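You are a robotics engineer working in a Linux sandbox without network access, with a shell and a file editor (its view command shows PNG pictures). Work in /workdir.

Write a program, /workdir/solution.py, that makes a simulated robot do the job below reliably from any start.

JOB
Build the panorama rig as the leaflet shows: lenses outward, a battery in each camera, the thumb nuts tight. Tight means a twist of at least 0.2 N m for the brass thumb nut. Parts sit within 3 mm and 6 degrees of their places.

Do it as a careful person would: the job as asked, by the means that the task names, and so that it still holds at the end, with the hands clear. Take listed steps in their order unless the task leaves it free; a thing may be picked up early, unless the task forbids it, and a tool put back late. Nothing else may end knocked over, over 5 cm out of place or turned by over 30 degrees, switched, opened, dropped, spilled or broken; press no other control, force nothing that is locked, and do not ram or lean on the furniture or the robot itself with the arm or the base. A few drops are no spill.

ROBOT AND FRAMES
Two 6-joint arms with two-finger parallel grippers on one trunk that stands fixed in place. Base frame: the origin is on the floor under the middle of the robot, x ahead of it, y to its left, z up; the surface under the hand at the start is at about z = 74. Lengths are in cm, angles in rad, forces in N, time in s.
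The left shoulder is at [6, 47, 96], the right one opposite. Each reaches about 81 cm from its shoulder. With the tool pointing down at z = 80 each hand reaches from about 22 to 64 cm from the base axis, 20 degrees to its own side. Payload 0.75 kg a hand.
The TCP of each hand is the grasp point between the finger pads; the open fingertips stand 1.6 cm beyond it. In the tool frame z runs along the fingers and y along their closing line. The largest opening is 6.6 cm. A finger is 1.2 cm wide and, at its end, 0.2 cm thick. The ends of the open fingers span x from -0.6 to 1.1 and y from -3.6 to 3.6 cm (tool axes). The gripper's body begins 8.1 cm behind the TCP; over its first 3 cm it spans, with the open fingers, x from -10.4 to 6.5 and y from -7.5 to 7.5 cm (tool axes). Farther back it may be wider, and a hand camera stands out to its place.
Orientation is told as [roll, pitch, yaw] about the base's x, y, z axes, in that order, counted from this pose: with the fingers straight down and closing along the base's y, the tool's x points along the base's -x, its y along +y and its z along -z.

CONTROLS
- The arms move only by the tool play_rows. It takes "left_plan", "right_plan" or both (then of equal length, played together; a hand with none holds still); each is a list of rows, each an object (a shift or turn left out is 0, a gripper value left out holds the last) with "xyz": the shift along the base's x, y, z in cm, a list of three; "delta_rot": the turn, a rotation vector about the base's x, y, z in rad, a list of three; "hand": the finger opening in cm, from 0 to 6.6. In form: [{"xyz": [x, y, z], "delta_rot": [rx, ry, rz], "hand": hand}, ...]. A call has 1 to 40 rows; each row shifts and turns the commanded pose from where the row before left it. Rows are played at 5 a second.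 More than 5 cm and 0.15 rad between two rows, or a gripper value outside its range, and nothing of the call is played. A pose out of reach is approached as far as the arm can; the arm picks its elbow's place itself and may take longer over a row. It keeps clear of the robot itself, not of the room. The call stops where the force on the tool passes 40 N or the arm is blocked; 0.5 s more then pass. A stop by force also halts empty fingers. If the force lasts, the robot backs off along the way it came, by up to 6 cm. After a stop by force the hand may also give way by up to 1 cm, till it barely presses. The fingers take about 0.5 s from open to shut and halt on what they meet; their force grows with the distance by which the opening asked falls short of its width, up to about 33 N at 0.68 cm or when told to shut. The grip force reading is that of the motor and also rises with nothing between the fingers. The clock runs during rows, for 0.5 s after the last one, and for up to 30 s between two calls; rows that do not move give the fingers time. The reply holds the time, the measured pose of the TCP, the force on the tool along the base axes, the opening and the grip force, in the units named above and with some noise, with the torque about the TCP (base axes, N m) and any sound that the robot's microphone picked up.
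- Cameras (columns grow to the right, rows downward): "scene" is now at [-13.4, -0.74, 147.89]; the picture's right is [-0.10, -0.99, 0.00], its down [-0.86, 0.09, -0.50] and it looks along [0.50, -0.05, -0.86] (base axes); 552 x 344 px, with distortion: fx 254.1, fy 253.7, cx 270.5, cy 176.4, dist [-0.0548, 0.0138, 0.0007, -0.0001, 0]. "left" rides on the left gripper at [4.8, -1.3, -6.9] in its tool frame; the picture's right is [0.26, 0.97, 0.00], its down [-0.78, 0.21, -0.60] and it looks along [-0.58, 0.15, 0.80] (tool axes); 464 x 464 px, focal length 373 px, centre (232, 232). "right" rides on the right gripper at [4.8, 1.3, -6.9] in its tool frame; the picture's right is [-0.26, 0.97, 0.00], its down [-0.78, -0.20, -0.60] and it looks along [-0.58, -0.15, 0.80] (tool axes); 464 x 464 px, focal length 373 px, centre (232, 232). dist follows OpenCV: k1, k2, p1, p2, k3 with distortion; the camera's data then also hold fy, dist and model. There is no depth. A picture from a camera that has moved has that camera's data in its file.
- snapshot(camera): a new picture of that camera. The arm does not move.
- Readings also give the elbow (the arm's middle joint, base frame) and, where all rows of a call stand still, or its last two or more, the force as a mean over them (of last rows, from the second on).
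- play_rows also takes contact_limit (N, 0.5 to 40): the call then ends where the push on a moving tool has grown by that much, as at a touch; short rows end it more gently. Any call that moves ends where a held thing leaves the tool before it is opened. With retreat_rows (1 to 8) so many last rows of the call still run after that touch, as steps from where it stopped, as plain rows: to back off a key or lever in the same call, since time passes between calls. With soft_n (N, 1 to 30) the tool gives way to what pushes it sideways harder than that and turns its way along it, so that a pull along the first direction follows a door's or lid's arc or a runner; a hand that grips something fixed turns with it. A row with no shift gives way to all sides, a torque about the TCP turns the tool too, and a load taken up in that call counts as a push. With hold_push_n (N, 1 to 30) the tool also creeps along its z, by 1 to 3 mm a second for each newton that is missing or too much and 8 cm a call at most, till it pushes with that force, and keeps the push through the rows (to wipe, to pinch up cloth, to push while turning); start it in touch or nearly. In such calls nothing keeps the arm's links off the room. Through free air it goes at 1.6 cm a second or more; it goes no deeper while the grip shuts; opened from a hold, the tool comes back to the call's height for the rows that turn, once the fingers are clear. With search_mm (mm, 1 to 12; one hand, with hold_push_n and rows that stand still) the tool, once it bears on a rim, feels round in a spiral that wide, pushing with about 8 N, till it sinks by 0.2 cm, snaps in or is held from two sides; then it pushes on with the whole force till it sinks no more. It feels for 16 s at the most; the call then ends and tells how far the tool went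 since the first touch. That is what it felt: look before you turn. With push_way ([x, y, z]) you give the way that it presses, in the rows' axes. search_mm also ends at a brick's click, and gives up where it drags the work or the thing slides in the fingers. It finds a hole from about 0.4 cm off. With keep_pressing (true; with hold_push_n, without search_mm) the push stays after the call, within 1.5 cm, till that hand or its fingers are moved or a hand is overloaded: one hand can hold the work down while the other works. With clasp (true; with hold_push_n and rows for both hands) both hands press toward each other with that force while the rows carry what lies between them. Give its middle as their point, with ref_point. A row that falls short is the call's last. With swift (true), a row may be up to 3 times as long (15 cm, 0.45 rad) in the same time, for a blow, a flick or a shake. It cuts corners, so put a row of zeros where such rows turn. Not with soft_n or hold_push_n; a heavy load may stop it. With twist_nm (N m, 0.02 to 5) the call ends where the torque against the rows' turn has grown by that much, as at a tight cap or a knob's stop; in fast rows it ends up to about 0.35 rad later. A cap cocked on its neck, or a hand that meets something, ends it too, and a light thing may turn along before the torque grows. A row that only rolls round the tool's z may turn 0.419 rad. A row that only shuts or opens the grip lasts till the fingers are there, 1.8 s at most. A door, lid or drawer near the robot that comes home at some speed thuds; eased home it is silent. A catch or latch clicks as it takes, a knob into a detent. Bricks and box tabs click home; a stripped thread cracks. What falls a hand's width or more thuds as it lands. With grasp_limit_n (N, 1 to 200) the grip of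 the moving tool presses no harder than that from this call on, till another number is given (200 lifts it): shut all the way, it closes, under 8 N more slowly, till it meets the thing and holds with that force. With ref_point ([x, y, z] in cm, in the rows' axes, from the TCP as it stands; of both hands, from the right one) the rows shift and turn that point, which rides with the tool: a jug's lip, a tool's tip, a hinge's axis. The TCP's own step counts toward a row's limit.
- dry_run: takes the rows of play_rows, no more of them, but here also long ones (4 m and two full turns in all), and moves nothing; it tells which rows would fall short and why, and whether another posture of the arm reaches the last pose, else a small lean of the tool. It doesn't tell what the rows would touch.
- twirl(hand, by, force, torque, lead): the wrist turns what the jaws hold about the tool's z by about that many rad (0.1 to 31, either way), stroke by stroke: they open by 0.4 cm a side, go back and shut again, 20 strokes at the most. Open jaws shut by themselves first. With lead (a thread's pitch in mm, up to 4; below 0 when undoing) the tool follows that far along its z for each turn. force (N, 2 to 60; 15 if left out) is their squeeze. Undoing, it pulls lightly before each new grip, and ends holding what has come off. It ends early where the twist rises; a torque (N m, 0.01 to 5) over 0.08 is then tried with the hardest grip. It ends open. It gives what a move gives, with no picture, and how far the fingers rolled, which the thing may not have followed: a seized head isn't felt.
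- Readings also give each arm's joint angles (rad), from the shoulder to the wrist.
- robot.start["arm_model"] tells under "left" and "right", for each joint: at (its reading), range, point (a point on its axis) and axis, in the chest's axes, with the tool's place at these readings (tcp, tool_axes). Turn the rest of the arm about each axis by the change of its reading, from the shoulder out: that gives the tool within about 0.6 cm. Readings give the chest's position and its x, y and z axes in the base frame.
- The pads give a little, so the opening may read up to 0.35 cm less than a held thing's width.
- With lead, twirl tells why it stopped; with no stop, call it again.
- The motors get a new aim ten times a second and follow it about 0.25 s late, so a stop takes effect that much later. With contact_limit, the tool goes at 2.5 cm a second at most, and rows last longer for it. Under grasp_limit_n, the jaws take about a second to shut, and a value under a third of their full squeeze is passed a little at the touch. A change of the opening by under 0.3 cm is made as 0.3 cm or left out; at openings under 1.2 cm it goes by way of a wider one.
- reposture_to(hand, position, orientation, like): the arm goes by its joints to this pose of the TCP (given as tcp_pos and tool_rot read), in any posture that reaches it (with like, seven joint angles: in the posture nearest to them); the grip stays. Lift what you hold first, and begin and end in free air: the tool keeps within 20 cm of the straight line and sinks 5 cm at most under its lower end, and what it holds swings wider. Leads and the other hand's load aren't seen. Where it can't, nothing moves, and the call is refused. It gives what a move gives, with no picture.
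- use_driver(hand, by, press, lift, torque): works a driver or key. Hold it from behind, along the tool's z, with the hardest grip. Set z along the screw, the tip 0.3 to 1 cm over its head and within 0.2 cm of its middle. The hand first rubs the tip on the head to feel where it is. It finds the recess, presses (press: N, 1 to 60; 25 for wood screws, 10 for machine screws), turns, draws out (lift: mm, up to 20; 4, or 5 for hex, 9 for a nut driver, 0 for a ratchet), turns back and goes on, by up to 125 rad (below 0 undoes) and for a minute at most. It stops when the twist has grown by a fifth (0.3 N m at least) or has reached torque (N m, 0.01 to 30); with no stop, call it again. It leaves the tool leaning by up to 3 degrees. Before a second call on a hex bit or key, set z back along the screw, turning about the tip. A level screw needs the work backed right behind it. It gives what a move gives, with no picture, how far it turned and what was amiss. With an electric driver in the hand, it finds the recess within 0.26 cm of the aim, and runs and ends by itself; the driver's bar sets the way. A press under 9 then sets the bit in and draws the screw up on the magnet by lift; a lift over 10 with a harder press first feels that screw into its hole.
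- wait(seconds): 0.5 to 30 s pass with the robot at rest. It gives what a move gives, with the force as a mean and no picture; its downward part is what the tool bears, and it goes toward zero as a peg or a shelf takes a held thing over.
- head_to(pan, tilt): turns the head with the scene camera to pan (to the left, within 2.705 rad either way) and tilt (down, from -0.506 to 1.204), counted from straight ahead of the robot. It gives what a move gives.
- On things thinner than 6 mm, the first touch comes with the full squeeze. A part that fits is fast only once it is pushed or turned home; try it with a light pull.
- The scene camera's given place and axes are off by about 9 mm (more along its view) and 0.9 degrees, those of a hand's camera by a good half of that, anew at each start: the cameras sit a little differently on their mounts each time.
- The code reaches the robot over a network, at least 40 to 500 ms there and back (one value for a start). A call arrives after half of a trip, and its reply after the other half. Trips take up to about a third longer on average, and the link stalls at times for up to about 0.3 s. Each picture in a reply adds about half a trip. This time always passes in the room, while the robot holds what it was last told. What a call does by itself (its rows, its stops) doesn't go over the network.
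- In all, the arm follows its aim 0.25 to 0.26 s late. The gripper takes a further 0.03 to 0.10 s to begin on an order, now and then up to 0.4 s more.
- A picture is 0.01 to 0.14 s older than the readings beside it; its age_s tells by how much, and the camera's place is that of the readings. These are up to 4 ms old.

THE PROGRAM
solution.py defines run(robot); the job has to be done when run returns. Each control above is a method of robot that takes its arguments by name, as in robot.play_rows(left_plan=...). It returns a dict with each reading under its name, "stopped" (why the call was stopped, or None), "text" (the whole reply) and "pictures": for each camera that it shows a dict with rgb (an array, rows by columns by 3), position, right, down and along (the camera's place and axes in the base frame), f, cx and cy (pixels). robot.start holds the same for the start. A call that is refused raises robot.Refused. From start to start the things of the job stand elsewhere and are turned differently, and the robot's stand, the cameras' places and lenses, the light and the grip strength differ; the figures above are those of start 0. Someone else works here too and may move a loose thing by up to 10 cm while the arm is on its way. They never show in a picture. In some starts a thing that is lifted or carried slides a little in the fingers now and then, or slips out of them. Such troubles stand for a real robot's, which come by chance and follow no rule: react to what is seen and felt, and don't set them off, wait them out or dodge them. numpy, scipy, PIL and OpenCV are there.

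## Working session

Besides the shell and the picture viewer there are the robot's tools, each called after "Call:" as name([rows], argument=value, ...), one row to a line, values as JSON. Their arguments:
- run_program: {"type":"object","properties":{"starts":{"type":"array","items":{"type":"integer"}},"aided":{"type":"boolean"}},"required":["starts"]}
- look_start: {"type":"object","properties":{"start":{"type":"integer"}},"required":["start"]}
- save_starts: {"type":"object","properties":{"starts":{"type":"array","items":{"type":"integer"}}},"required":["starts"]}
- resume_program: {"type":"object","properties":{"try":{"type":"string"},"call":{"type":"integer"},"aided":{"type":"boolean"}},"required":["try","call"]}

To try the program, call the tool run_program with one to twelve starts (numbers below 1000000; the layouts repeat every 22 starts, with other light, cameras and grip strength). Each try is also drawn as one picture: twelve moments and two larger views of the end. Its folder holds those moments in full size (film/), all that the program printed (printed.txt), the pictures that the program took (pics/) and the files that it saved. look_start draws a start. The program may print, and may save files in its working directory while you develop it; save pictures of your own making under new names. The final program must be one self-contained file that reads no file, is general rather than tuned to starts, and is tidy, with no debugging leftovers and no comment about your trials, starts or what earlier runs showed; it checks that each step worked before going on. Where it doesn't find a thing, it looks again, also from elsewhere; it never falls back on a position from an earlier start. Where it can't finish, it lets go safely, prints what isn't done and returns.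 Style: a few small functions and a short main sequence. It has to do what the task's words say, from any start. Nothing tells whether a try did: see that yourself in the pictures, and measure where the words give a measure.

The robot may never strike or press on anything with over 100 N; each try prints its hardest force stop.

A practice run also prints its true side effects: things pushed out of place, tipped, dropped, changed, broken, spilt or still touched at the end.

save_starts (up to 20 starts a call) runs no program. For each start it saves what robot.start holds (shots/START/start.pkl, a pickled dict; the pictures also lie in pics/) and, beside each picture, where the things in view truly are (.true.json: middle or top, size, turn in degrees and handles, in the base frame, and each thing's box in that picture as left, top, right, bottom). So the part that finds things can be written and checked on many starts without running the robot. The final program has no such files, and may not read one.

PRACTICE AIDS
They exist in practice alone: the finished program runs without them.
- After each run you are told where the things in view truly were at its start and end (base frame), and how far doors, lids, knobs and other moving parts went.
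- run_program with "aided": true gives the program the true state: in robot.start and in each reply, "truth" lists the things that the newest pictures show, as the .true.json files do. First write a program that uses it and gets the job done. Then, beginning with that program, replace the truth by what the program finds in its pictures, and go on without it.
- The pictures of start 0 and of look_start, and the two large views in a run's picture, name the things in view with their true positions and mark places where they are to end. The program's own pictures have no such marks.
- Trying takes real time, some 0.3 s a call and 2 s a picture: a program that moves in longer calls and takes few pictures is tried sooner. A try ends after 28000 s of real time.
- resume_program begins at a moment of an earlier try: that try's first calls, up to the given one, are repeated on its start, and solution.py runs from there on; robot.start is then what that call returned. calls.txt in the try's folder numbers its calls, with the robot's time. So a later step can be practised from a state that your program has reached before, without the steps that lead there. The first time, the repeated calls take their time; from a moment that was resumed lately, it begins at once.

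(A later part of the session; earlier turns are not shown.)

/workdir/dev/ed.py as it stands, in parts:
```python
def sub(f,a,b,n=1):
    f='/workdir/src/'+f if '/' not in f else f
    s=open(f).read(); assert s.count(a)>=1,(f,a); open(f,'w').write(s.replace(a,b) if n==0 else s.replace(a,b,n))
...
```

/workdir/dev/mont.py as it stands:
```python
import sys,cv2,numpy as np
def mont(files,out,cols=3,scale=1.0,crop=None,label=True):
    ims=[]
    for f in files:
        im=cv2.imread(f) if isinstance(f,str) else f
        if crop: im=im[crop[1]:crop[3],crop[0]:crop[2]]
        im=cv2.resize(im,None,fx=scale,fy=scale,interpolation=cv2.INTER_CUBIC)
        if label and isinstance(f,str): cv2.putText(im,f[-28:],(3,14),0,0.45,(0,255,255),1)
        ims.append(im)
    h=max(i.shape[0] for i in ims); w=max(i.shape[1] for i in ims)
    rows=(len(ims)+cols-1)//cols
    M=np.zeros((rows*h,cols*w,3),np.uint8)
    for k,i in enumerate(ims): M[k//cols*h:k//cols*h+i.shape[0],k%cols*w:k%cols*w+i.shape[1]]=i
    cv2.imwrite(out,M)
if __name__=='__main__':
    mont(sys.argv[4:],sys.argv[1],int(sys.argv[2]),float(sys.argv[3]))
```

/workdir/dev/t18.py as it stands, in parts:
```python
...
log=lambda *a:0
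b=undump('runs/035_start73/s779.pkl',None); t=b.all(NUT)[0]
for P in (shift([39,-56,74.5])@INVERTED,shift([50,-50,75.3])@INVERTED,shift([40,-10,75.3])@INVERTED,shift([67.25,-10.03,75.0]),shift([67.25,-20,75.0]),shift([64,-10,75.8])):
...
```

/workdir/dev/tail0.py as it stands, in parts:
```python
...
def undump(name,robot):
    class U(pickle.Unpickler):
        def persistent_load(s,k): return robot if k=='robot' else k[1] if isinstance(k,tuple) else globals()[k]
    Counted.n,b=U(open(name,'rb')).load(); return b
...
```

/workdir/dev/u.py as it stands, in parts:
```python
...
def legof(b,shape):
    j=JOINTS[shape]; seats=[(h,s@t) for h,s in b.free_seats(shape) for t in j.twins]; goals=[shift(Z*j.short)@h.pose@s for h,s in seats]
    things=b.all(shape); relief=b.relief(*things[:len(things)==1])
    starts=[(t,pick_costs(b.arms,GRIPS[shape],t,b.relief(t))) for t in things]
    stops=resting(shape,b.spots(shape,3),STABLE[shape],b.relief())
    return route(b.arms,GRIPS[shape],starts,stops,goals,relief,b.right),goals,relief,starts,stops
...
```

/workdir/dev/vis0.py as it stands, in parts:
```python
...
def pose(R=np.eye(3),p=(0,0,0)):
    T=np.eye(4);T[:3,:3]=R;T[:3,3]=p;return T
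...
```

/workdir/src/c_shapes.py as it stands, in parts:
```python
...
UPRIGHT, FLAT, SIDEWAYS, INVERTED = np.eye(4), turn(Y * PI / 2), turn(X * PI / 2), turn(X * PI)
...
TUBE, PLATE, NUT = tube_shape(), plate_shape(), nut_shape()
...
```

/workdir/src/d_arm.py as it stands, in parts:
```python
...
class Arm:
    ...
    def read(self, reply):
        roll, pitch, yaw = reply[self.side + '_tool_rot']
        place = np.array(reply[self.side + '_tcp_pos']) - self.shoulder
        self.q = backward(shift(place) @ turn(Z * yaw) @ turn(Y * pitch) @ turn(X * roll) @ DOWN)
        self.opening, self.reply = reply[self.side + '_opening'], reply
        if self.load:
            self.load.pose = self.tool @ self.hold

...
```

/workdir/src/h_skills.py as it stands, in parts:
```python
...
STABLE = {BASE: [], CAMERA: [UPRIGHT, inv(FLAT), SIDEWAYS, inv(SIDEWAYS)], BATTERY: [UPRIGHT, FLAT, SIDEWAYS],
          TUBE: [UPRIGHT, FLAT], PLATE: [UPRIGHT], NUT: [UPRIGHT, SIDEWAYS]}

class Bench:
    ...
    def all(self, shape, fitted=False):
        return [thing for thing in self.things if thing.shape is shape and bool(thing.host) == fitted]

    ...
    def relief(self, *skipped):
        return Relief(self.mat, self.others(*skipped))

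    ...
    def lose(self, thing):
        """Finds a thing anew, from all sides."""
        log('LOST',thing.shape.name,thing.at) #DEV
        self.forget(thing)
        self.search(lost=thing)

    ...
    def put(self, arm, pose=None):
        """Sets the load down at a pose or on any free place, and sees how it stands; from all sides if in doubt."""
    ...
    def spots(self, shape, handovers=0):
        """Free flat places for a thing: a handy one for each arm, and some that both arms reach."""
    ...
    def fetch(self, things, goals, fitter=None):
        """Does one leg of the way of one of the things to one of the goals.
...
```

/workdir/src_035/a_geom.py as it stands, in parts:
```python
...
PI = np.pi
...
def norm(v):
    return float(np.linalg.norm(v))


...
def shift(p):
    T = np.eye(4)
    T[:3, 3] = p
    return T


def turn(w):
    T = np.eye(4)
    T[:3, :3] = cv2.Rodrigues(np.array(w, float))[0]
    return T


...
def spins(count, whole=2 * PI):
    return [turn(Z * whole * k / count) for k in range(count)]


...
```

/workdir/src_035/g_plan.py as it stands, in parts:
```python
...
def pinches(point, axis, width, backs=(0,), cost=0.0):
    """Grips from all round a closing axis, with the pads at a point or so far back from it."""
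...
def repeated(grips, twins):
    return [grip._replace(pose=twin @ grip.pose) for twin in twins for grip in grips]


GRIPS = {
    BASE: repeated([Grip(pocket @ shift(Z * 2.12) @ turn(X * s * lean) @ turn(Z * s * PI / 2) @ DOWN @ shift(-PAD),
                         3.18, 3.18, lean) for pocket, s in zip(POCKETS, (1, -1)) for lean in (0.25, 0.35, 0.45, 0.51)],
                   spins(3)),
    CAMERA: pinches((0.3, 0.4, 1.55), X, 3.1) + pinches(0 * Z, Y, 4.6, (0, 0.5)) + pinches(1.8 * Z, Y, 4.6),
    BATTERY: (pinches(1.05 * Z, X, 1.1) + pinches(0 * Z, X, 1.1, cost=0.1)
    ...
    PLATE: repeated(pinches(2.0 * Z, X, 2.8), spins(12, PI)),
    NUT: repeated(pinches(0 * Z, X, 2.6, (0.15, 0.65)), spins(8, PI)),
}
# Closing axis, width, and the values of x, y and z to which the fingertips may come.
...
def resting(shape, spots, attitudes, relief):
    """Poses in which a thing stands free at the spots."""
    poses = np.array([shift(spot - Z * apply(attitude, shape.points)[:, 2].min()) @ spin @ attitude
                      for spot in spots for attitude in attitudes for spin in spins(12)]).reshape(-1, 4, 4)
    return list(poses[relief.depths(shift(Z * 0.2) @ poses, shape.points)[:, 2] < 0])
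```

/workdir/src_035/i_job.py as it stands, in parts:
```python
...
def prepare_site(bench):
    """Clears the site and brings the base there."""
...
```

```bash
cd /workdir; cat src/f_world.py; cat dev/u.py; cat dev/t16.py; cat dev/tail0.py; cat dev/tail_drop.py; cat dev/build.py
```

```text
# ---------------------------------------------------------------- what stands where

HALF_CIRCLE, THIRD_CIRCLE = np.arange(0, PI, PI / 15), np.arange(0, 2 * PI / 3, 0.06)
# How far a thing may be from where it is thought to be, along and about x, y and z.
RESTING = (0.6, 0.6, 0.12, 0.03, 0.03, 0.2)
FIXED, SEATED = (0.2, 0.2, 0.12, 0.001, 0.001, 0.02), (0.15, 0.15, 0.6, 0.03, 0.03, 0.05)
# For each kind: how many there are, the support from which a find is sure, its least brightness in its own colour mix,
# the turns that look alike from above, the yaws that look different, and the ways it may rest (attitude, height of
# its origin, height of its telling edges above that).
Kind = namedtuple('Kind', 'count sure brightness twins yaws rests')
KINDS = {
    BASE: Kind(1, 0.6, 0, spins(2), THIRD_CIRCLE, [(UPRIGHT, 0.4, FLOOR_OF_BASE)]),
    PLATE: Kind(1, 0.65, 0.25, [UPRIGHT], THIRD_CIRCLE, [(UPRIGHT, 0.3, 0.48)]),
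    CAMERA: Kind(6, 0.68, -0.5, HALF_TURNS, HALF_CIRCLE, [(UPRIGHT, 3.5, 3.1), (FLAT, 1.3, 0.9), (SIDEWAYS, 2.3, 1.9)]),
    BATTERY: Kind(6, 0.55, 0.17, [turn(X * k * PI / 2) for k in range(4)], HALF_CIRCLE,
                  [(UPRIGHT, 1.9, 1.55), (FLAT, 0.5, 0.45)]),
    NUT: Kind(3, 0.6, 0.22, [UPRIGHT, INVERTED], [0], [(UPRIGHT, 1.0, 0.45)]),
    TUBE: Kind(3, 0.6, 0, [UPRIGHT], HALF_CIRCLE, [(FLAT, 0.7, 0), (UPRIGHT, 4.2, 3.72)]),
}
# For each kind, in the leaflet's order: its host, its seats there, the turns that sit alike, how far it goes in, and
# how far above its seat the fingers let it go. A nut's seat is where the thread begins.
Joint = namedtuple('Joint', 'host seats twins depth short')
JOINTS = {
    CAMERA: Joint(BASE, [pocket @ shift(Z * 4.3) for pocket in POCKETS], [UPRIGHT], 1.05, 0),
    BATTERY: Joint(CAMERA, [shift(Z * 2.4)], spins(2), 2.6, 1.1),
    TUBE: Joint(BASE, [post @ shift(Z * 4.625) for post in POSTS],
                [spin @ flip for spin in spins(8) for flip in (UPRIGHT, INVERTED)], 9.425, 1.6),
    PLATE: Joint(BASE, [level(0, 0, 8.375, PI / 6)], spins(3), 1.925, 0),
    NUT: Joint(BASE, [post @ shift(Z * 10.3) for post in POSTS], spins(8), 1.0, 0.1),
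}


def sight_base(view, guess, reach, yaws):
    """The base as this view alone shows it: its pose in the camera, and the weights of that pose's errors."""
    if not view.holds(view.project(guess[:3, 3])[0], 20):
        return None
    fit = Fit(BASE, nudge([view], BASE, guess, (), reach, yaws) if reach else guess, [view], (), (6, 4, 3, 2, 2))
    if fit.support < 0.55 or fit.hits < 90:
        return None
    tool = inv(fit.pose) @ view.tool
    lever = np.block([[tool[:3, :3], cross(tool[:3, 3], tool[:3, :3].T).T], [np.zeros((3, 3)), tool[:3, :3]]])
    spread = lever @ np.diag(np.repeat([0.012, 0.0008], 3) ** 2) @ lever.T + 0.5 * np.linalg.inv(fit.information)
    return view, inv(view.pose) @ fit.pose, np.linalg.cholesky(np.linalg.inv(spread)).T


def calibrate(arms, sightings):
    """Finds both arms' errors from sightings of the base, which stands level on the mat. Returns its pose."""
    def misses(x):
        for arm, errors in zip(arms, x[3:].reshape(2, 18)):
            arm.correct(errors * ERROR_SPREAD)
        base = level(*x[:2], MAT_TOP, x[2])
        return np.array([weights @ pose_step(inv(view.arm.tool_at(view.q) @ view.arm.mount @ seen) @ base)
                         for view, seen, weights in sightings])

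    first = sightings[0][0].pose @ sightings[0][1]
    x = np.r_[first[:2, 3], yaw_of(first), np.concatenate([arm.errors / ERROR_SPREAD for arm in arms])]
    trust = np.ones((len(sightings), 1))
    for _ in range(4):
        x = least_squares(lambda x: np.r_[x[3:], (trust * misses(x)).ravel()], x, max_nfev=3).x
        sizes = np.linalg.norm(misses(x), axis=1, keepdims=True)
        trust = 1 / np.sqrt(1 + (sizes / max(4, 1.5 * np.median(sizes))) ** 4)
    return level(*x[:2], MAT_TOP, x[2])


def spot_base(views):
    """A first pose of the base, from the single view that shows it best."""
    finds = [(*find, view) for view in views for find in hunt([view], BASE, UPRIGHT, MAT_TOP, FLOOR_OF_BASE, [0], 1)]
    for _, guess, view in sorted(finds, key=lambda find: -find[0])[:5]:
        sighting = sight_base(view, guess, 8, THIRD_CIRCLE)
        if sighting:
            pose = view.pose @ sighting[1]
            return level(*pose[:2, 3], MAT_TOP, yaw_of(pose))
    return None


def find_fixtures(views, base):
    """The mat, the leaflet behind it, and the tray and the stand on it."""
    def best(shape, z, top, yaws, where):
        fits = [Fit(shape, guess, views, [base], spread=(1, 1, 0.05, 0.01, 0.01, 0.1))
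                for _, guess in hunt(views, shape, UPRIGHT, z, top, yaws, 3, where)]
        if not fits:
            raise Stuck(f'the {shape.name} was not found')
        return Thing(shape, max(fits, key=lambda fit: fit.merit).pose)

    yaws = np.linspace(-0.14, 0.14, 15)
    mat = best(MAT, MAT_TOP, 0, yaws, 1.0)
    return [mat, best(LEAFLET, TABLE + 0.3, 0, np.arange(-0.6, 0.6, 0.02), inside(mat.pose, (18, -25), (45, 25))),
            best(TRAY, MAT_TOP, 1.6, yaws, inside(mat.pose, -MAT_HALF, MAT_HALF)),
            best(STAND, MAT_TOP, 1.0, yaws, inside(mat.pose, -MAT_HALF, MAT_HALF))]


def nearest_views(views, at, count=7):
    seeing = [v for v in views if v.holds(v.project(at)[0], 15) and v.project(at)[1] > 3
              and not hidden(v.eye, at[None], v.fingers)[0]]
    return sorted(seeing, key=lambda v: norm(v.eye - at))[:count]


def levelled(shape, pose):
    """The nearest pose that rests flat on the mat or the table."""
    k = np.abs(pose[2, :3]).argmax()
    flat = shift(pose[:3, 3]) @ turn(cross(pose[:3, k] * np.sign(pose[2, k]), Z)) @ rot_only(pose)
    lowest = apply(flat, shape.points)[:, 2].min()
    return shift(Z * (min(TABLE, MAT_TOP, key=lambda z: abs(z - lowest)) - lowest)) @ flat


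def best_fit(shape, guesses, *args, favour=0.0):
    """The best of the fits from some guesses; the first has a head start of `favour` in support."""
    fits = [Fit(shape, guess, *args) for guess in guesses]
    return max(fits, key=lambda fit: fit.merit + favour * fit.count * (fit is fits[0]))


def check_collar(fit, views, others):
    """A nut's outline is much the same either way up, so its fit is turned over if the views show the collar on top."""
    if fit.shape is not NUT or fit.pose[2, 2] < 0:
        return fit
    upended = Fit(NUT, shift(fit.pose[:3, 3] - Z * 0.2) @ INVERTED, views, others, spread=(0.6, 0.03))
    collar = Fit(COLLAR, upended.pose, views, others, (3, 2), FIXED)
    log('    collar %.2f upended %.2f fit %.2f'%(collar.support,upended.support,fit.support),upended.pose[:3,3]) #DEV
    return upended if collar.support > 0.45 and upended.support > 0.8 * fit.support else fit


def identify(shape, guess, views, others):
    """The best fit near a guess, among all turns that look alike."""
    views, kind = nearest_views(views, guess[:3, 3]), KINDS[shape]
    if not views:
        return Fit(shape, guess, views)
    best = None
    for reach in (24, 60):
        nudged = nudge(views[:5], shape, guess, others, reach, kind.yaws)
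        fit = best_fit(shape, [guess, nudged], views, others, (12, 8, 5))
        for _ in range(2 * (fit.support > 0.3)):
            fit = best_fit(shape, [fit.pose @ twin for twin in kind.twins], views, others, (8, 5, 3, 2))
        fit = check_collar(fit, views, others)
        flat = Fit(shape, levelled(shape, fit.pose), views, others, (4, 3, 2), RESTING)
        fit = flat if flat.support > 0.9 * fit.support else fit
        best = fit if best is None or fit.support > best.support else best
        if not 0.3 < best.support < kind.sure:
            break
    return best


def floor_at(point, things):
    """The lowest height on which something can rest there."""
    on_base = any(thing.shape is BASE and norm((thing.at - point)[:2]) < 7 for thing in things)
    return MAT_TOP + FLOOR_OF_BASE if on_base else TABLE


def patches(view, shape, others):
    """A quarter-size picture: 1 for a shape's colour, -1 for others, 0 for black and what known things account for."""
    black, coloured = (view.channel(kind.colour) > KINDS[kind].brightness for kind in (CAMERA, shape))
    image = np.where(coloured, 1, black - 1) * open_part(view)
    for thing in others:
        boxes, depths = view.project(apply(thing.pose, thing.shape.corners))
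        if thing.shape in (shape, CAMERA, TUBE) and depths.min() > 1:
            for box in boxes:
                image[(blot(image, box) > 0) & ((image < 0) | (thing.shape is shape))] = 0
    image = cv2.resize(np.float32(image), None, fx=1 / 4, fy=1 / 4, interpolation=cv2.INTER_AREA)
    return np.pad(image[1:-1, 1:-1], 1)


def tumbled(shape, views, others, place):
    """Guesses for a thing that lies anyhow near a place: the poses that best cover the patches of its colour."""
    def cover(poses):
        corners = np.array([apply(pose, shape.corners.reshape(-1, 3)) for pose in poses])
        sums = sum(np.array([np.vdot(image, blot(image, pixels / 4)) for pixels in view.project(corners)[0]])
                   for view, image in seen)
        return sums - 1e5 * (corners[..., 2].min(1) < floor_at(spot, others) - 1)

    seen = [(view, patches(view, shape, others)) for view in nearest_views(views, place)]
    if not seen:
        return []
    dice = np.random.default_rng(0)
    spots = np.r_[place[:2], TABLE] + np.mgrid[-12:12:0.7, -12:12:0.7, 1:13:0.7].reshape(3, -1).T
    balls = spots[:, None] + dice.normal(size=(20, 3)) * shape.size / 4
    spot = spots[sum(sample(image, view.project(balls)[0] / 4).mean(1) for view, image in seen).argmax()]
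    poses = [step_pose(np.r_[spot, dice.uniform(-2, 2, 3)]) for _ in range(24)]
    for spread in np.geomspace(0.6, 0.06, 10):
        steps = dice.normal(size=(30, 6)) * spread * np.repeat([shape.size / 2, 1], 3)
        steps = np.array([UPRIGHT, *map(step_pose, steps)])
        poses = [pose @ steps[cover(pose @ steps).argmax()] for pose in poses]
    return [poses[k] for k in np.argsort(-cover(poses))[:4]]


def find_loose(shape, views, others, wanted, where, hints=()):
    """Fits of things of a kind that are not among the others, the best first."""
    kind, guesses, fits = KINDS[shape], [(9, hint) for hint in hints], []
    for rest, z, top in kind.rests:
        z += TABLE + 0.4
        likeness = mosaic(views, z, lambda view, flat: flat(np.float32(view.channel(shape.colour) > kind.brightness)))
        likeness = cv2.GaussianBlur(likeness, (0, 0), 0.3 * min(shape.size, 3) / CELL)
        guesses += hunt(views, shape, rest, z, top, kind.yaws, wanted + 6, where * likeness)
    for _, guess in sorted(guesses, key=lambda find: -find[0]):
        sure = [Thing(shape, fit.pose) for fit in fits if fit.support > kind.sure]
        known = [thing for thing in others + sure if thing.shape is shape]
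        if len(sure) < wanted and all(norm((thing.at - guess[:3, 3])[:2]) > shape.size * 0.7 for thing in known):
            fit = identify(shape, guess, views, others + sure)
            thing = Thing(shape, fit.pose)
            if (fit.support > 0.3 and fit.hits > 25 and where[cell_of(thing.at)]
                    and thing.points()[:, 2].min() > floor_at(thing.at, others) - 1 and thing.has_room(others + sure)):
                fits.append(fit)
                log('   ',shape.name,fit.pose[:3,3],round(fit.support,2),fit.count,round(np.degrees(np.arccos(fit.pose[2,2])))) #DEV
    return sorted(fits, key=lambda fit: -fit.support)

# offline helpers on dumped states
import sys; sys.path.insert(0,'/workdir/dev')
import build,pickle,time,json,os,glob
os.chdir('/tmp'); exec(build.source()); exec(open('/workdir/dev/tail0.py').read()); os.chdir('/workdir'); log=print
from mont import mont
cv2.setNumThreads(1)
def sv(s):
    f=sorted(glob.glob(f'/workdir/runs/*_start{s}/survey.pkl'))[-1]; return undump(f,None)
def draw(v,things,sc=1):
    im=cv2.resize(v.rgb[...,::-1],None,fx=sc,fy=sc)
    for t in things:
        _,_,u,_,_=showing(v,t.shape,t.pose,screens(v,t.at,t.shape.size,[o for o in things if o is not t and o.shape is not MAT]))
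        for p in u: cv2.circle(im,tuple((((p+.5)*sc-.5)*8).round().astype(int)),6,(0,0,255),-1,cv2.LINE_AA,3)
    return im
def tic(m,t=[time.process_time()]): print('  [%s %.1fs]'%(m,time.process_time()-t[0])); t[0]=time.process_time()
def truth(s): return json.load(open(f'/workdir/shots/{s}/pics/000_scene.true.json'))['things']
def onplane(v,px,z):
    r=v.pose[:3,:3]@np.r_[np.array(px)-v.centre,v.f]; return v.eye+r*(z-v.eye[2])/r[2]
def pic_at(run,call):
    calls=[int(l.split()[0]) for l in open(f'/workdir/runs/{run}/calls.txt') if 'snapshot' in l]
    fs=sorted((f for f in glob.glob(f'/workdir/runs/{run}/pics/*.png') if not os.path.basename(f).startswith('000')),key=lambda f:int(os.path.basename(f).split('_')[0]))
    assert len(fs)==len(calls),(len(fs),len(calls))
    f=fs[calls.index(call)]; d=json.load(open(f[:-3]+'json')); d['rgb']=cv2.imread(f)[...,::-1].copy(); d['side']='left' if 'left' in f else 'right'; return d
GIVEN={}
def view_at(b,run,call,opening):
    d=pic_at(run,call); a=getattr(b,d['side'])
    C=np.eye(4); C[:3]=np.c_[d['right'],d['down'],d['along'],d['position']]; U,_,V=np.linalg.svd(C[:3,:3]); C[:3,:3]=U@V
    j=json.load(open(f'/workdir/runs/{run}/pics/000_{a.side}.json')) if os.path.exists(f'/workdir/runs/{run}/pics/000_{a.side}.json') else None
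    s=int(run.split('start')[1]); st=pickle.load(open(f'/workdir/shots/{s}/start.pkl','rb')); j=st['pictures'][a.side]
    C0=np.eye(4); C0[:3]=np.c_[j['right'],j['down'],j['along'],j['position']]; U,_,V=np.linalg.svd(C0[:3,:3]); C0[:3,:3]=U@V
    r,p,y=st[a.side+'_tool_rot']; T0=shift(st[a.side+'_tcp_pos'])@turn(Z*y)@turn(Y*p)@turn(X*r)@DOWN
    a.q=backward(shift(-a.shoulder)@C@inv(inv(T0)@C0)); a.opening=opening
    return View(a,d)
def legof(b,shape):
    j=JOINTS[shape]; seats=[(h,s@t) for h,s in b.free_seats(shape) for t in j.twins]; goals=[shift(Z*j.short)@h.pose@s for h,s in seats]
    things=b.all(shape); relief=b.relief(*things[:len(things)==1])
    starts=[(t,pick_costs(b.arms,GRIPS[shape],t,b.relief(t))) for t in things]
    stops=resting(shape,b.spots(shape,3),STABLE[shape],b.relief())
    return route(b.arms,GRIPS[shape],starts,stops,goals,relief,b.right),goals,relief,starts,stops
def replies(run):
    out=[]; f=open(f'/workdir/runs/{run}/replies.pkl','rb')
    while True:
        try: out.append(pickle.load(f))
        except EOFError: return out
class Replay:
    """Plays a recorded try's replies back from call n+1 on."""
    class Refused(Exception): pass
    def __init__(s,run,n=0): s.run,s.n,s.R=run,n,replies(run); s.start={}
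    def __getattr__(s,k):
        def g(**kw):
            name,args,r=s.R[s.n]; s.n+=1; Counted.n=s.n
            assert name==k,('diverged',s.n,name,k)
            if r=='Refused': raise s.Refused()
            if k=='snapshot': r={'pictures':{kw['camera']:dict(r['pictures'][kw['camera']],rgb=pic_at(s.run,s.n)['rgb'])}}
            return r
        return g
exec(open('/workdir/dev/u.py').read())
import re
log=lambda *a:0
def viewer(run,st):
    b=undump(f'runs/{run}/s{st}.pkl',None); R=replies(run)
    def view(c):
        arm=getattr(b,R[c-1][1]['camera']); j=c-1
        while R[j][0]=='snapshot': j-=1
        arm.read(R[j][2]); return View(arm,dict(R[c-1][2]['pictures'][arm.side],rgb=pic_at(run,c)['rgb']))
    return b,R,view
cases=[]
b,R,view=viewer('035_start73',779)
cases.append(('INV5',[view(c) for c in (793,795,797,799,801)],[39,-56,74.7])); cases.append(('INV1',[view(803)],[39,-56,74.7]))
for run in ('035_start73','035_start55','035_start58','035_start62','034_start45','034_start50'):
    L=open(f'runs/{run}/log.txt').read(); st=int(re.search(r'STATE (\d+)',L)[1]); b,R,view=viewer(run,st)
    V=[view(k+1) for k in range(st) if R[k][0]=='snapshot' and R[k][1]['camera']=='right']
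    for t in b.all(NUT)[:2]: cases.append(('up7',nearest_views(V,t.at),t.at))
    m=re.search(r'leg nut \[([^\]]*)\][^\n]*\n\[(\d+)\]   refit nut',L); cases.append(('up1',[view(int(m[2]))],np.array(m[1].split(),float)))
def mk(r,ring,hole=0.4,old=0):
    e=[drum(0*Z,1.3,0.49,28,0.05),rod(Z*-0.4,Z*0.4,1.3,0.2),disc(Z*0.5,Z,0.335,14,-1),disc(-Z,-Z,hole,14,-1)]
    if old: e.append(drum(Z*-.75,r,.25,20)[40:])
    if ring: e.append(disc(-Z,-Z,r,ring))
    return Shape('nut',(0,1,-1),e,round_boxes(0,1.3,.5)+round_boxes(-.75,r,.25),round_boxes(0,1.24,0.43),gap=.5)
if __name__=='__main__':
  for name,s in (('old',mk(.93,0,old=1)),('r.7',mk(.7,20)),('r.7h.3',mk(.7,20,.3)),('r.68h.33 28',mk(.68,28,.335)),('r.72 28',mk(.72,28,.3))):
    out=[]
    for tag,V,p in cases:
        fl=TABLE if p[2]<75.3 else MAT_TOP
        fs=[Fit(s,shift([p[0],p[1],fl+z])@T,V,(),(8,5,3,2),RESTING) for T,z in ((UPRIGHT,1),(INVERTED,.5))]
        out.append('%s %.2f/%.2f'%(tag,fs[0].support,fs[1].support))
    print(name,'|',' '.join(out))


import pickle,time,io
np.set_printoptions(precision=2,suppress=True,linewidth=200)
_out=open('log.txt','w')
def log(*a): print('[%d]'%Counted.n,*a,file=_out,flush=True)
_recf=open('replies.pkl','wb')
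def _rec(x): pickle.dump(x,_recf); _recf.flush()
class Counted:
    n=0
    def __init__(s,r): s.r=r; s.start=r.start; s.Refused=r.Refused
    def __getattr__(s,k):
        f=getattr(s.r,k)
        def g(**kw):
            Counted.n+=1
            try: r=f(**kw)
            except s.Refused as e: log('REFUSED',k,e); _rec((k,kw,'Refused')); raise
            _rec((k,kw,{a:({c:{x:y for x,y in p.items() if x!='rgb'} for c,p in b.items()} if a=='pictures' else b) for a,b in r.items()})); return r
        return g
def dump(bench,name):
    class P(pickle.Pickler):
        def persistent_id(s,o):
            if isinstance(o,Shape): return o.name.upper()
            if isinstance(o,Counted): return 'robot'
            if isinstance(o,type) and o in(Bench,Arm,Thing,View,Grip,Leg): return o.__name__
            if isinstance(o,dict) and 'text' in o and 'pictures' in o: return ('d',{k:v for k,v in o.items() if k!='pictures'})
    for v in getattr(bench,'views',[]): v.colour=v.mixed=None
    P(open(name,'wb'),2).dump((Counted.n,bench))
def undump(name,robot):
    class U(pickle.Unpickler):
        def persistent_load(s,k): return robot if k=='robot' else k[1] if isinstance(k,tuple) else globals()[k]
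    Counted.n,b=U(open(name,'rb')).load(); return b
import os
def show(view,items,others):
    os.makedirs('ov',exist_ok=True); im=cv2.resize(view.rgb[...,::-1],None,fx=2,fy=2,interpolation=cv2.INTER_CUBIC)
    for shape,pose in items:
        _,_,u,_,_=showing(view,shape,pose,screens(view,pose[:3,3],shape.size,others))
        for p in u: cv2.circle(im,tuple((((p+.5)*2-.5)*8).round().astype(int)),10,(0,0,255),-1,cv2.LINE_AA,3)
    k=len([f for f in os.listdir('ov') if f.startswith('%04d'%Counted.n)]); cv2.imwrite('ov/%04d_%d%s.jpg'%(Counted.n,k,items[0][0].name),im,[1,80])
def mark_state(b): dump(b,'s%d.pkl'%Counted.n); log('=== STATE',Counted.n,b.right.reply['time'])
def peek(b,thing,word='nut'):
    if 'truth' not in b.right.robot.start: return ''
    T=b.right.robot.snapshot(camera='right').get('truth',[])
    n=[t for t in T if word in t['name'] and norm(np.subtract(t['centre'],thing.at)[:2])<3]
    return [(t['centre'],t['yaw']) for t in n],[t['yaw'] for t in T if t['name'] in('rig base','blue top plate')]

# drop test: lets the load fall over the rig now and then, to practise the recovery
_S=int(os.getcwd().split('start')[-1]); _rng=np.random.default_rng(_S)
_plan={0:{'camera':[1,3,6]},1:{'camera':[2,5,7]},2:{'camera':[4,6,8]},3:{'camera':[3,6],'nut':[1]},
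       4:{'battery':[1,4]},5:{'battery':[2,6]},6:{'battery':[3],'nut':[2]},7:{'tube':[1]},8:{'tube':[2],'camera':[5]},
       9:{'plate':[1]},10:{'plate':[1],'camera':[6]},11:{'nut':[1,3],'camera':[2]}}[_S%12]
_count={}
_insert=insert
def insert(bench,leg,host,seat):
    name=leg.thing.shape.name; _count[name]=_count.get(name,0)+1
    if _count[name] not in _plan.get(name,[]): return _insert(bench,leg,host,seat)
    off=np.r_[_rng.uniform(-2,2,2),_rng.uniform(0,2.5)]
    if bench.carry(leg.arm,shift(off+Z*(JOINTS[leg.thing.shape].depth+HOVER))@host.pose@seat):
        log('DROPTEST',name,off)
        leg.arm.jaws(leg.arm.opening+0.6); leg.arm.rise(4); leg.arm.jaws(0); bench.holding(leg.arm)
import sys,glob
def source(): return ''.join(open(f).read() for f in sorted(glob.glob('/workdir/src/*.py')))
if __name__=='__main__':
    s=source()+''.join(open(f).read() for f in sys.argv[1:])
    compile(s,'solution.py','exec'); open('/workdir/solution.py','w').write(s); print(len(s.splitlines()),'lines')
```

```bash
cd /workdir; cat src/d_arm.py; cat dev/t17.py 2>/dev/null | head -30; cat dev/final.py
```

```text
# ---------------------------------------------------------------- the arms

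UPPER_ARM, FOREARM, HAND, BEND = 30.594, 30.0, 19.98, 0.1974
DOWN = turn(Y * PI)
SHOULDERS = {'left': np.array([6, 47.0, 96]), 'right': np.array([6, -47.0, 96])}
MOUNTS = {'left': step_pose([4.78, -1.27, -6.95, -0.5443, -0.4183, 1.263]),
          'right': step_pose([4.78, 1.27, -6.95, -0.448, -0.583, 1.7595])}
ERROR_SPREAD = np.array([0.4] * 3 + [0.008] * 3 + [0.02, 0.015, 0.015, 0.04, 0.04, 0.04] + [0.3] * 3 + [0.006] * 3)
FRICTION = np.array([0.003, 0.012, 0.008, 0.0025, 0.003, 0.005])
LOWEST, HIGHEST = np.array([-1.9, -1.5, 0.55, -2.2, 0.22, -2.92]), np.array([1.9, 1.19, 2.6, 2.2, 2.08, 2.92])
WIDE = 6.6


def forward(q):
    """The tool's pose, from the shoulder, for waist, shoulder, elbow, forearm roll, wrist pitch and spin."""
    return (turn(Z * q[0]) @ turn(Y * (q[1] + BEND)) @ shift(Z * UPPER_ARM) @ turn(Y * (q[2] - BEND))
            @ shift(Z * FOREARM) @ turn(Z * q[3]) @ turn(Y * q[4]) @ turn(Z * q[5]) @ shift(Z * HAND))


def backward(T):
    """The joints for tool poses (one or many) counted from the shoulder."""
    x, y, z = np.moveaxis(T[..., :3, 3] - HAND * T[..., :3, 2], -1, 0)
    waist = np.arctan2(y, x)
    cosine = (x * x + y * y + z * z - UPPER_ARM ** 2 - FOREARM ** 2) / (2 * UPPER_ARM * FOREARM)
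    elbow = np.arccos(np.clip(cosine, -1, 1))
    rise = np.arctan2(np.hypot(x, y), z) - np.arctan2(FOREARM * np.sin(elbow), UPPER_ARM + FOREARM * np.cos(elbow))
    c, s, cp, sp = np.cos(waist), np.sin(waist), np.cos(rise + elbow), np.sin(rise + elbow)
    forearm = np.stack([c * cp, s * cp, -sp, -s, c, 0 * c, c * sp, s * sp, cp], -1).reshape(*np.shape(c), 3, 3)
    M = forearm @ T[..., :3, :3]
    return np.stack([waist, rise - BEND, elbow + BEND, np.arctan2(M[..., 1, 2], M[..., 0, 2]),
                     np.arccos(np.clip(M[..., 2, 2], -1, 1)), np.arctan2(M[..., 2, 1], -M[..., 2, 0])], -1)


def sag(q):
    """How far the joints' aims must lie from their readings to bear the arm's weight."""
    return np.array([0, -0.0004 * norm(forward(q)[:2, 3]), -0.0105, 0, 0, 0])


def fingers(opening):
    """The two tapering fingers as solids in the tool's frame."""
    one = np.array([[0, 0, 1, -1.6], [0, 0, -1, -7.3], [0, -1, -0.14, 0.224 + opening / 2],
                    [0, 1, 0.4, -0.8 - opening / 2], [-1, 0, 0.41, -0.826], [1, 0, 0.2, -1.17]])
    one /= np.linalg.norm(one[:, :3], axis=1, keepdims=True)
    return np.array([one, one * [1, -1, 1, 1]])


def hand_points(opening):
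    """Points all over the hand, in the tool's frame."""
    return np.vstack([HAND_BODY, FINGER + Y * opening / 2, FINGER * [1, -1, 1] - Y * opening / 2])


HAND_BODY = np.vstack([skin([((0, 0, -9.15), (2.7, 7.9, 2.2)), ((-6.7, 0, -10.3), (4, 2.8, 2.5)),
                             ((5.1, 0, -8.5), (1.8, 2.3, 2))], 1.1), skin([((0, 0, -17), (3.5, 4, 6))], 2.5)])
FINGER = np.array([(x, y, 1.55 - back) for back in np.r_[0:3:0.4, 3:9:0.8]
                   for x in np.linspace(-0.15 - 0.41 * min(back, 6), 0.85 + 0.22 * min(back, 6), 3 + int(back > 1) * 2)
                   for y in np.linspace(0.1 * back, 0.2 + 0.42 * back, 2 + int(back > 2))])


class Arm:
    """One arm. Its true pose is the read one with 18 errors: of its foot, its joints and its camera's mount."""

    def __init__(self, robot, side):
        self.robot, self.side, self.shoulder = robot, side, SHOULDERS[side]
        self.load, self.hold, self.width = None, None, 0.0
        self.correct(np.zeros(18))
        self.read(robot.start)
        self.lose_aim()

    def correct(self, errors):
        self.errors, self.root = errors, shift(self.shoulder) @ step_pose(errors[:6])
        self.mount = step_pose(errors[12:]) @ MOUNTS[self.side]

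    def read(self, reply):
        roll, pitch, yaw = reply[self.side + '_tool_rot']
        place = np.array(reply[self.side + '_tcp_pos']) - self.shoulder
        self.q = backward(shift(place) @ turn(Z * yaw) @ turn(Y * pitch) @ turn(X * roll) @ DOWN)
        self.opening, self.reply = reply[self.side + '_opening'], reply
        if self.load:
            self.load.pose = self.tool @ self.hold

    def lose_aim(self):
        """After a call that moved the aim by itself, it is known only roughly."""
        self.aim, self.leads, self.adrift = self.q + sag(self.q), np.array([-FRICTION, FRICTION]), True

    def fix_aim(self):
        """Sets the aim outright, in free air."""
        self.lose_aim()
        T = shift(self.shoulder) @ forward(self.aim) @ DOWN
        angles = np.arctan2(T[2, 1], T[2, 2]), -np.arcsin(T[2, 0]), yaw_of(T)
        try:
            self.read(self.robot.reposture_to(hand=self.side, position=T[:3, 3].tolist(), orientation=list(angles),
                                              like=list(self.reply[self.side + '_joint angles'])))
            self.adrift = False
        except self.robot.Refused:
            pass

    def tool_at(self, q):
        return self.root @ forward(q + self.errors[6:12])

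    def joints_for(self, T):
        return backward(inv(self.root) @ T) - self.errors[6:12]

    def reaches(self, T, slack=0.0):
        q = self.joints_for(T)
        return ((q > LOWEST + slack) & (q < HIGHEST - slack)).all(-1)

    @property
    def tool(self):
        return self.tool_at(self.q)

    def play(self, aims, opening=None, rest=1, **options):
        """Takes the joints' aims through the given ones, one a row."""
        poses = [forward(q) for q in [self.aim, *aims]]
        rows = [{'xyz': (b - a)[:3, 3].tolist(), 'delta_rot': rotvec(b @ inv(a)).tolist()}
                for a, b in zip(poses, poses[1:])] + [{} for _ in range(rest)]
        if opening is not None:
            rows[0]['hand'] = float(np.clip(opening, 0, WIDE))
        for k in range(0, len(rows), 40):
            self.read(self.robot.play_rows(**{self.side + '_plan': rows[k:k + 40]}, **options))
            if self.reply['stopped'] or 'out of reach' in self.reply['text']:
                log('STOP',self.side,self.reply['stopped'],[l for l in self.reply['text'].splitlines() if 'out of reach' in l],self.reply[self.side+'_ft_force'],self.tool[:3,3]) #DEV
                self.lose_aim()
                return False
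        self.aim = np.array([self.aim, *aims][-1])
        return True

    def follow(self, path, pace=3.0, learn=True, **options):
        """Moves through joint readings. Each joint is aimed beyond its goal by what its friction and sag take."""
        q, lead, ways, aims = self.q, self.aim - self.q - sag(self.q), np.zeros(6), [self.aim]
        for goal in np.clip(path, LOWEST - 0.08, HIGHEST + 0.035):
            going = np.abs(goal - q) > 3e-4
            ways = np.where(going, np.sign(goal - q), ways)
            lead = np.where(going, self.leads[(ways > 0) * 1, range(6)], lead)
            q = np.where(going, goal, q)
            aim = q + lead + sag(q)
            gap = pose_step(inv(forward(aims[-1])) @ forward(aim))
            count = max(1, np.abs(aim - aims[-1])[1:].sum() / 0.4, norm(gap[:3]) / pace, norm(gap[3:]) / 0.11)
            aims += list(np.linspace(aims[-1], aim, int(np.ceil(count)) + 1)[1:])
        start, last = self.q, aims[-1] - aims[-2]
        easing = [aims[-1] - part * last for part in (0.45, 0.15)] if np.abs(last).max() > 0.03 else []
        if not self.play(aims[1:-1] + easing + aims[-1:], **options):
            return False
        if learn:
            self.learn_leads(ways, self.q - start)
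        return True

    def learn_leads(self, ways, travel):
        """Notes what each joint took. A long move shifts its leads both ways alike, a short one only its own way's."""
        far, leads = np.abs(travel).max() > 0.06, self.aim - self.q - sag(self.q)
        if np.abs(leads).max() > 0.055:
            log('ADRIFT',self.side,leads*100) #DEV
            self.lose_aim()
            return
        for joint in np.flatnonzero(ways):
            way, k = ways[joint], int(ways[joint] > 0)
            lead = leads[joint] + way * 7e-4 * (not far and way * travel[joint] < 3e-4)
            band = np.ptp(self.leads[:, joint]) if far else way * (lead - self.leads[1 - k, joint])
            band = np.clip(band, FRICTION[joint], 2 * FRICTION[joint] + 0.006)
            self.leads[[k, 1 - k], joint] = lead, lead - way * band

    def line(self, goal, pace=2.0, start=None, **options):
        start = self.tool if start is None else start
        gap = pose_step(inv(start) @ goal)
        count = int(np.ceil(max(norm(gap[:3]) / pace, norm(gap[3:]) / 0.09, 1)))
        path = [self.joints_for(start @ step_pose(gap * k / count)) for k in range(1, count + 1)]
        if not self.reaches(goal, -0.08): log('UNREACHABLE',self.side,path[-1]) #DEV
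        return self.reaches(goal, -0.08) and self.follow(path, **options)

    def sink(self, depth, spin=0.0, **options):
        """Shifts the aim straight down and spins the wrist, so that the joints keep their leads."""
        count = int(max(abs(depth) / 0.7, abs(spin) / 0.39)) + 1
        aims = [self.aim + self.joints_for(shift(-Z * depth * part) @ self.tool) - self.q + np.eye(6)[5] * spin * part
                for part in np.arange(1, count + 1) / count]
        return self.play(aims, **options)

    def relax(self, **options):
        """Takes the strain off the joints, so that none of them creeps on."""
        return self.play([self.q + sag(self.q) + self.leads.mean(0)], **options)

    def raised(self, T, height):
        """The joints for a pose straight above T, drawn in as far as the arm's length asks."""
        wrist = apply(T, -Z * HAND) + Z * height - self.root[:3, 3]
        return self.joints_for(shift(Z * height - unit(wrist) * max(norm(wrist) - 59.5, 0)) @ T)

    def rise(self, height):
        return self.follow([self.raised(self.tool, h) for h in np.arange(height, 0, -1.5)[::-1]], 1.5)

    def settle(self, goal, point=0 * Z, within=0.1, tries=7):
        """Brings a point that rides on the tool to where it is with the tool at `goal`."""
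        for attempt in range(tries + 1):
            error = apply(goal, point) - apply(self.tool, point)
            aligned = norm(rotvec(inv(self.tool) @ goal)) < 0.006 + 0.08 * within
            if (aligned and norm(error * [1, 1, 0.5]) < within) or attempt == tries:
                return norm(error * [1, 1, 0.5]) < 2 * within
            q = self.joints_for(goal)
            if aligned:
                effect = [apply(self.tool_at(self.q + 1e-4 * d) - self.tool, point) for d in np.eye(6)[:3]]
                q = self.q + np.r_[np.linalg.solve(np.transpose(effect), error * 1e-4), 0, 0, 0]
            if not self.follow([q]):
                return False

    def twist(self):
        return self.reply[self.side + '_torque'][2]

    def jaws(self, opening, **options):
        return self.play([], opening, rest=2, **options)

    def snap(self):
        return View(self, self.robot.snapshot(camera=self.side)['pictures'][self.side])

    def viewpoint(self, target, span, spin, lean, sway, lowest):
        """A tool pose from which the camera sees `target` between the fingers; it leans out as far as it must."""
        sight = unit(self.mount[:3, 2] - 0.14 * self.mount[:3, 1])
        heading = shift(target) @ turn(Z * np.arctan2(*(target - self.shoulder)[1::-1]))
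        for more in np.arange(0, 1.0, 0.08):
            T = heading @ turn(-Y * (lean + more)) @ turn(X * sway) @ turn(Z * spin) @ DOWN @ shift(-self.mount[:3, 3])
            T = T @ shift(-sight * max(span, (T[2, 3] - lowest) / min(T[2, :3] @ sight, -0.01)))
            if self.reaches(T, 0.05):
                return T
        return None

exec(open('/workdir/dev/t16.py').read().split("if __name__")[0])
N=mk(.72,28,.3)
for col in ((0,1,-1),GREY,(1,0,0),(1,1,-1),(2,0,0)):
  for signed in (1,0):
    out=spokes(28); s=Shape('collar',col,[mark(-Z+.71*out,-Z,out,signed)],round_boxes(0,1.3,.5))
    o=[]
    for tag,V,p in cases[:14]:
        fl=TABLE if p[2]<75.3 else MAT_TOP
        f=Fit(N,shift([p[0],p[1],fl+.5])@INVERTED,V,(),(8,5,3,2),RESTING)
        o.append('%s %.2f'%(tag,Fit(s,f.pose,V,(),(3,2),FIXED).support))
    print(np.round(col,1),signed,' '.join(o))
ims=[]
for v in cases[0][1]+cases[1][1]:
    c=np.clip(v.project(np.array([39,-56,74.7]))[0],0,463).astype(int); im=np.pad(v.channel((0,1,-1)),40)[c[1]:c[1]+80,c[0]:c[0]+80]; ims.append(cv2.resize(np.uint8(np.clip(im*300+40,0,255)),(200,200),interpolation=cv2.INTER_CUBIC))
cv2.imwrite('view/a.png',np.hstack(ims))
import sys,re,ast; sys.path.insert(0,'/workdir/dev')
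import build,builtins
s=''.join(l for l in build.source().splitlines(True) if not l.rstrip().endswith('#DEV'))
s=re.sub(r'\n+(# -{20})',r'\n\n\n\1',s); s=s.rstrip()+'\n'
t=ast.parse(s)
defs={n.name for n in ast.walk(t) if isinstance(n,(ast.FunctionDef,ast.ClassDef))}|{n.id for n in ast.walk(t) if isinstance(n,ast.Name) and isinstance(n.ctx,ast.Store)}|{a.arg for n in ast.walk(t) if isinstance(n,ast.arguments) for a in n.args+n.kwonlyargs+[x for x in (n.vararg,n.kwarg) if x]}|{(a.asname or a.name) for n in ast.walk(t) if isinstance(n,(ast.Import,ast.ImportFrom)) for a in n.names}|{n.name for n in ast.walk(t) if isinstance(n,ast.ExceptHandler)}
used={n.id for n in ast.walk(t) if isinstance(n,ast.Name) and isinstance(n.ctx,ast.Load)}; attrs={n.attr for n in ast.walk(t) if isinstance(n,ast.Attribute) and isinstance(n.ctx,ast.Load)}
print('undefined',used-defs-set(dir(builtins))); print('unused',defs-used-attrs)
print('unused attrs',{n.attr for n in ast.walk(t) if isinstance(n,ast.Attribute) and isinstance(n.ctx,ast.Store)}-attrs)
for f in ast.walk(t):
    if isinstance(f,ast.FunctionDef):
        st={n.id for n in ast.walk(f) if isinstance(n,ast.Name) and isinstance(n.ctx,ast.Store)}|{a.arg for a in f.args.args}
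        u=st-{n.id for n in ast.walk(f) if isinstance(n,ast.Name) and isinstance(n.ctx,ast.Load)}-{'_','self'}
        if u: print('  local unused',f.name,u)
print('long',[(k+1,len(l)) for k,l in enumerate(s.splitlines()) if len(l)>120])
open('/workdir/solution.py','w').write(s); print(len(s.splitlines()),'lines')
```

```bash
cd /workdir; cat > dev/t19.py <<'E'
exec(open('/workdir/dev/u.py').read())
log=lambda *a:0
b=undump('runs/035_start73/s779.pkl',None); t=b.all(NUT)[0]
def chain(P):
    t.pose=P; out=[]
    for k in range(6):
        t0=time.process_time(); leg,goals,relief,starts,stops=legof(b,NUT)
        if not leg: out.append('NONE'); break
        lean=lambda T:int(round(np.degrees(np.arccos(-(T@leg.grip.pose)[2,2]))))
        out.append('%s %d>%d z%.0f %s c%.2f [%.1fs]'%(leg.arm.side[0],lean(t.pose),lean(leg.pose),leg.pose[2,2],leg.pose[:2,3].round(),leg.grip.cost,time.process_time()-t0))
        if leg.goal is not None: break
        t.pose=leg.pose
    print(P[:3,3],'%.0f'%P[2,2],' | '.join(out))
if __name__=='__main__':
  for name,G,S in (('a',GRIPS[NUT]+repeated(pinches(-.3*Z,X,2.6,(.65,),.5),spins(8,PI)),[UPRIGHT,SIDEWAYS]),
                 ('b',GRIPS[NUT]+repeated(pinches(-.3*Z,X,2.6,(.65,),.5),spins(4,PI)),[UPRIGHT]+[SIDEWAYS@s for s in spins(4,PI)])):
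    GRIPS[NUT]=G; STABLE[NUT]=S; print(name)
    for P in (shift([39,-56,74.5])@INVERTED,shift([50,-50,74.5])@INVERTED,shift([40,-10,75.3])@INVERTED,shift([60,10,75.3])@INVERTED,shift([40,30,75.3])@INVERTED,shift([60,50,74.5])@INVERTED,shift([40,-10,76.1])@turn(Z*1)@SIDEWAYS@turn(Z*.2),shift([40,-10,75.8])):
        chain(P)
E
python3 dev/t19.py
```

```text
a
[ 39.  -56.   74.5] -1 NONE
[ 50.  -50.   74.5] -1 NONE
[ 40.  -10.   75.3] -1 r 30>60 z0 [ 40. -19.] c0.76 [2.2s] | r 0>0 z0 [ 35. -12.] c0.06 [2.2s] | r 45>45 z1 [ 40. -19.] c0.26 [2.2s] | r 0>0 z1 [ 53. -27.] c0.06 [2.3s]
[60.  10.  75.3] -1 NONE
[40.  30.  75.3] -1 l 30>60 z0 [47. 24.] c0.26 [2.3s] | l 45>45 z1 [48. 18.] c0.26 [2.3s] | l 0>0 z1 [36. -4.] c0.06 [2.2s] | r 0>0 z1 [ 53. -27.] c0.06 [2.1s]
[60.  50.  74.5] -1 l 45>45 z0 [47. 24.] c0.76 [2.2s] | l 45>45 z1 [48. 18.] c0.26 [2.2s] | l 0>0 z1 [36. -4.] c0.06 [2.2s] | r 0>0 z1 [ 53. -27.] c0.06 [2.2s]
[ 40.  -10.   76.1] 0 r 46>45 z1 [ 40. -19.] c0.26 [2.3s] | r 0>0 z1 [ 53. -27.] c0.06 [2.3s]
[ 40.  -10.   75.8] 1 r 0>0 z1 [ 53. -27.] c0.06 [2.3s]
b
[ 39.  -56.   74.5] -1 r 30>60 z0 [ 40. -19.] c0.76 [3.8s] | r 0>0 z0 [ 35. -12.] c0.06 [3.9s] | r 45>45 z1 [ 40. -19.] c0.26 [3.8s] | r 0>0 z1 [ 53. -27.] c0.06 [3.9s]
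[ 50.  -50.   74.5] -1 NONE
[ 40.  -10.   75.3] -1 r 30>60 z0 [ 40. -19.] c0.76 [3.7s] | r 0>0 z0 [ 35. -12.] c0.06 [3.9s] | r 45>45 z1 [ 40. -19.] c0.26 [3.8s] | r 0>0 z1 [ 53. -27.] c0.06 [3.9s]
[60.  10.  75.3] -1 NONE
[40.  30.  75.3] -1 l 45>45 z0 [47. 24.] c0.76 [3.7s] | l 60>30 z1 [36. -4.] c0.26 [3.7s] | r 0>0 z1 [ 53. -27.] c0.06 [3.4s]
[60.  50.  74.5] -1 l 45>45 z0 [47. 24.] c0.76 [3.7s] | l 45>45 z1 [48. 18.] c0.26 [3.7s] | l 0>0 z1 [36. -4.] c0.06 [3.7s] | r 0>0 z1 [ 53. -27.] c0.06 [3.6s]
[ 40.  -10.   76.1] 0 r 46>45 z1 [ 40. -19.] c0.26 [3.8s] | r 0>0 z1 [ 53. -27.] c0.06 [4.0s]
[ 40.  -10.   75.8] 1 r 0>0 z1 [ 53. -27.] c0.06 [3.7s]
```

```bash
cd /workdir; python3 - <<'E'
exec(open('/workdir/dev/ed.py').read())
sub('g_plan.py',"""    NUT: repeated(pinches(0 * Z, X, 2.6, (0.15, 0.65)), spins(8, PI)),
""","""    NUT: (repeated(pinches(0 * Z, X, 2.6, (0.15, 0.65)), spins(8, PI))
          + repeated(pinches(-0.3 * Z, X, 2.6, (0.65,), cost=0.5), spins(4, PI))),
""")
sub('h_skills.py',"NUT: [UPRIGHT, SIDEWAYS]}","NUT: [UPRIGHT] + [SIDEWAYS @ spin for spin in spins(4, PI)]}")
E
cat dev/ed.py; grep -n "def spins" -A3 src/a_geom.py
cat > dev/tail_flip.py <<'E'

# practice: turns a nut over and lays a tube flat before the job is done
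_build=build; _did=[]
def _lay(bench,thing,attitudes):
    shape=thing.shape
    for _ in range(8):
        things=[t for t in bench.all(shape) if t is thing] or [min(bench.all(shape),key=lambda t:norm(t.at-thing.at))]
        thing=things[0]
        goals=resting(shape,bench.spots(shape),attitudes,bench.relief(thing))
        leg=bench.fetch(things,goals)
        if leg:
            bench.put(leg.arm,leg.pose); log('LAID',shape.name,thing.at,thing.pose[2,:3])
            if thing in bench.things: bench.lose(thing)
            log('FOUND',[(t.at,t.pose[2,2]) for t in bench.all(shape)]); return
def build(bench):
    if not _did:
        _did.append(1); prepare_site(bench)
        try:
            _lay(bench,bench.all(NUT)[0],[INVERTED])
            _lay(bench,bench.all(TUBE)[0],[FLAT])
        except Stuck as e: log('LAYFAIL',e)
    _build(bench)
E
python3 dev/build.py dev/tail0.py dev/tail_flip.py
```

```text
def sub(f,a,b,n=1):
    f='/workdir/src/'+f if '/' not in f else f
    s=open(f).read(); assert s.count(a)>=1,(f,a); open(f,'w').write(s.replace(a,b) if n==0 else s.replace(a,b,n))
def between(f,a,b,new):
    f='/workdir/src/'+f if '/' not in f else f
    s=open(f).read(); i=s.index(a); j=s.index(b,i+1) if b else len(s); open(f,'w').write(s[:i]+new+s[j:])
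104:def spins(count, whole=2 * PI):
105-    return [turn(Z * whole * k / count) for k in range(count)]
106-
107-
1896 lines
```

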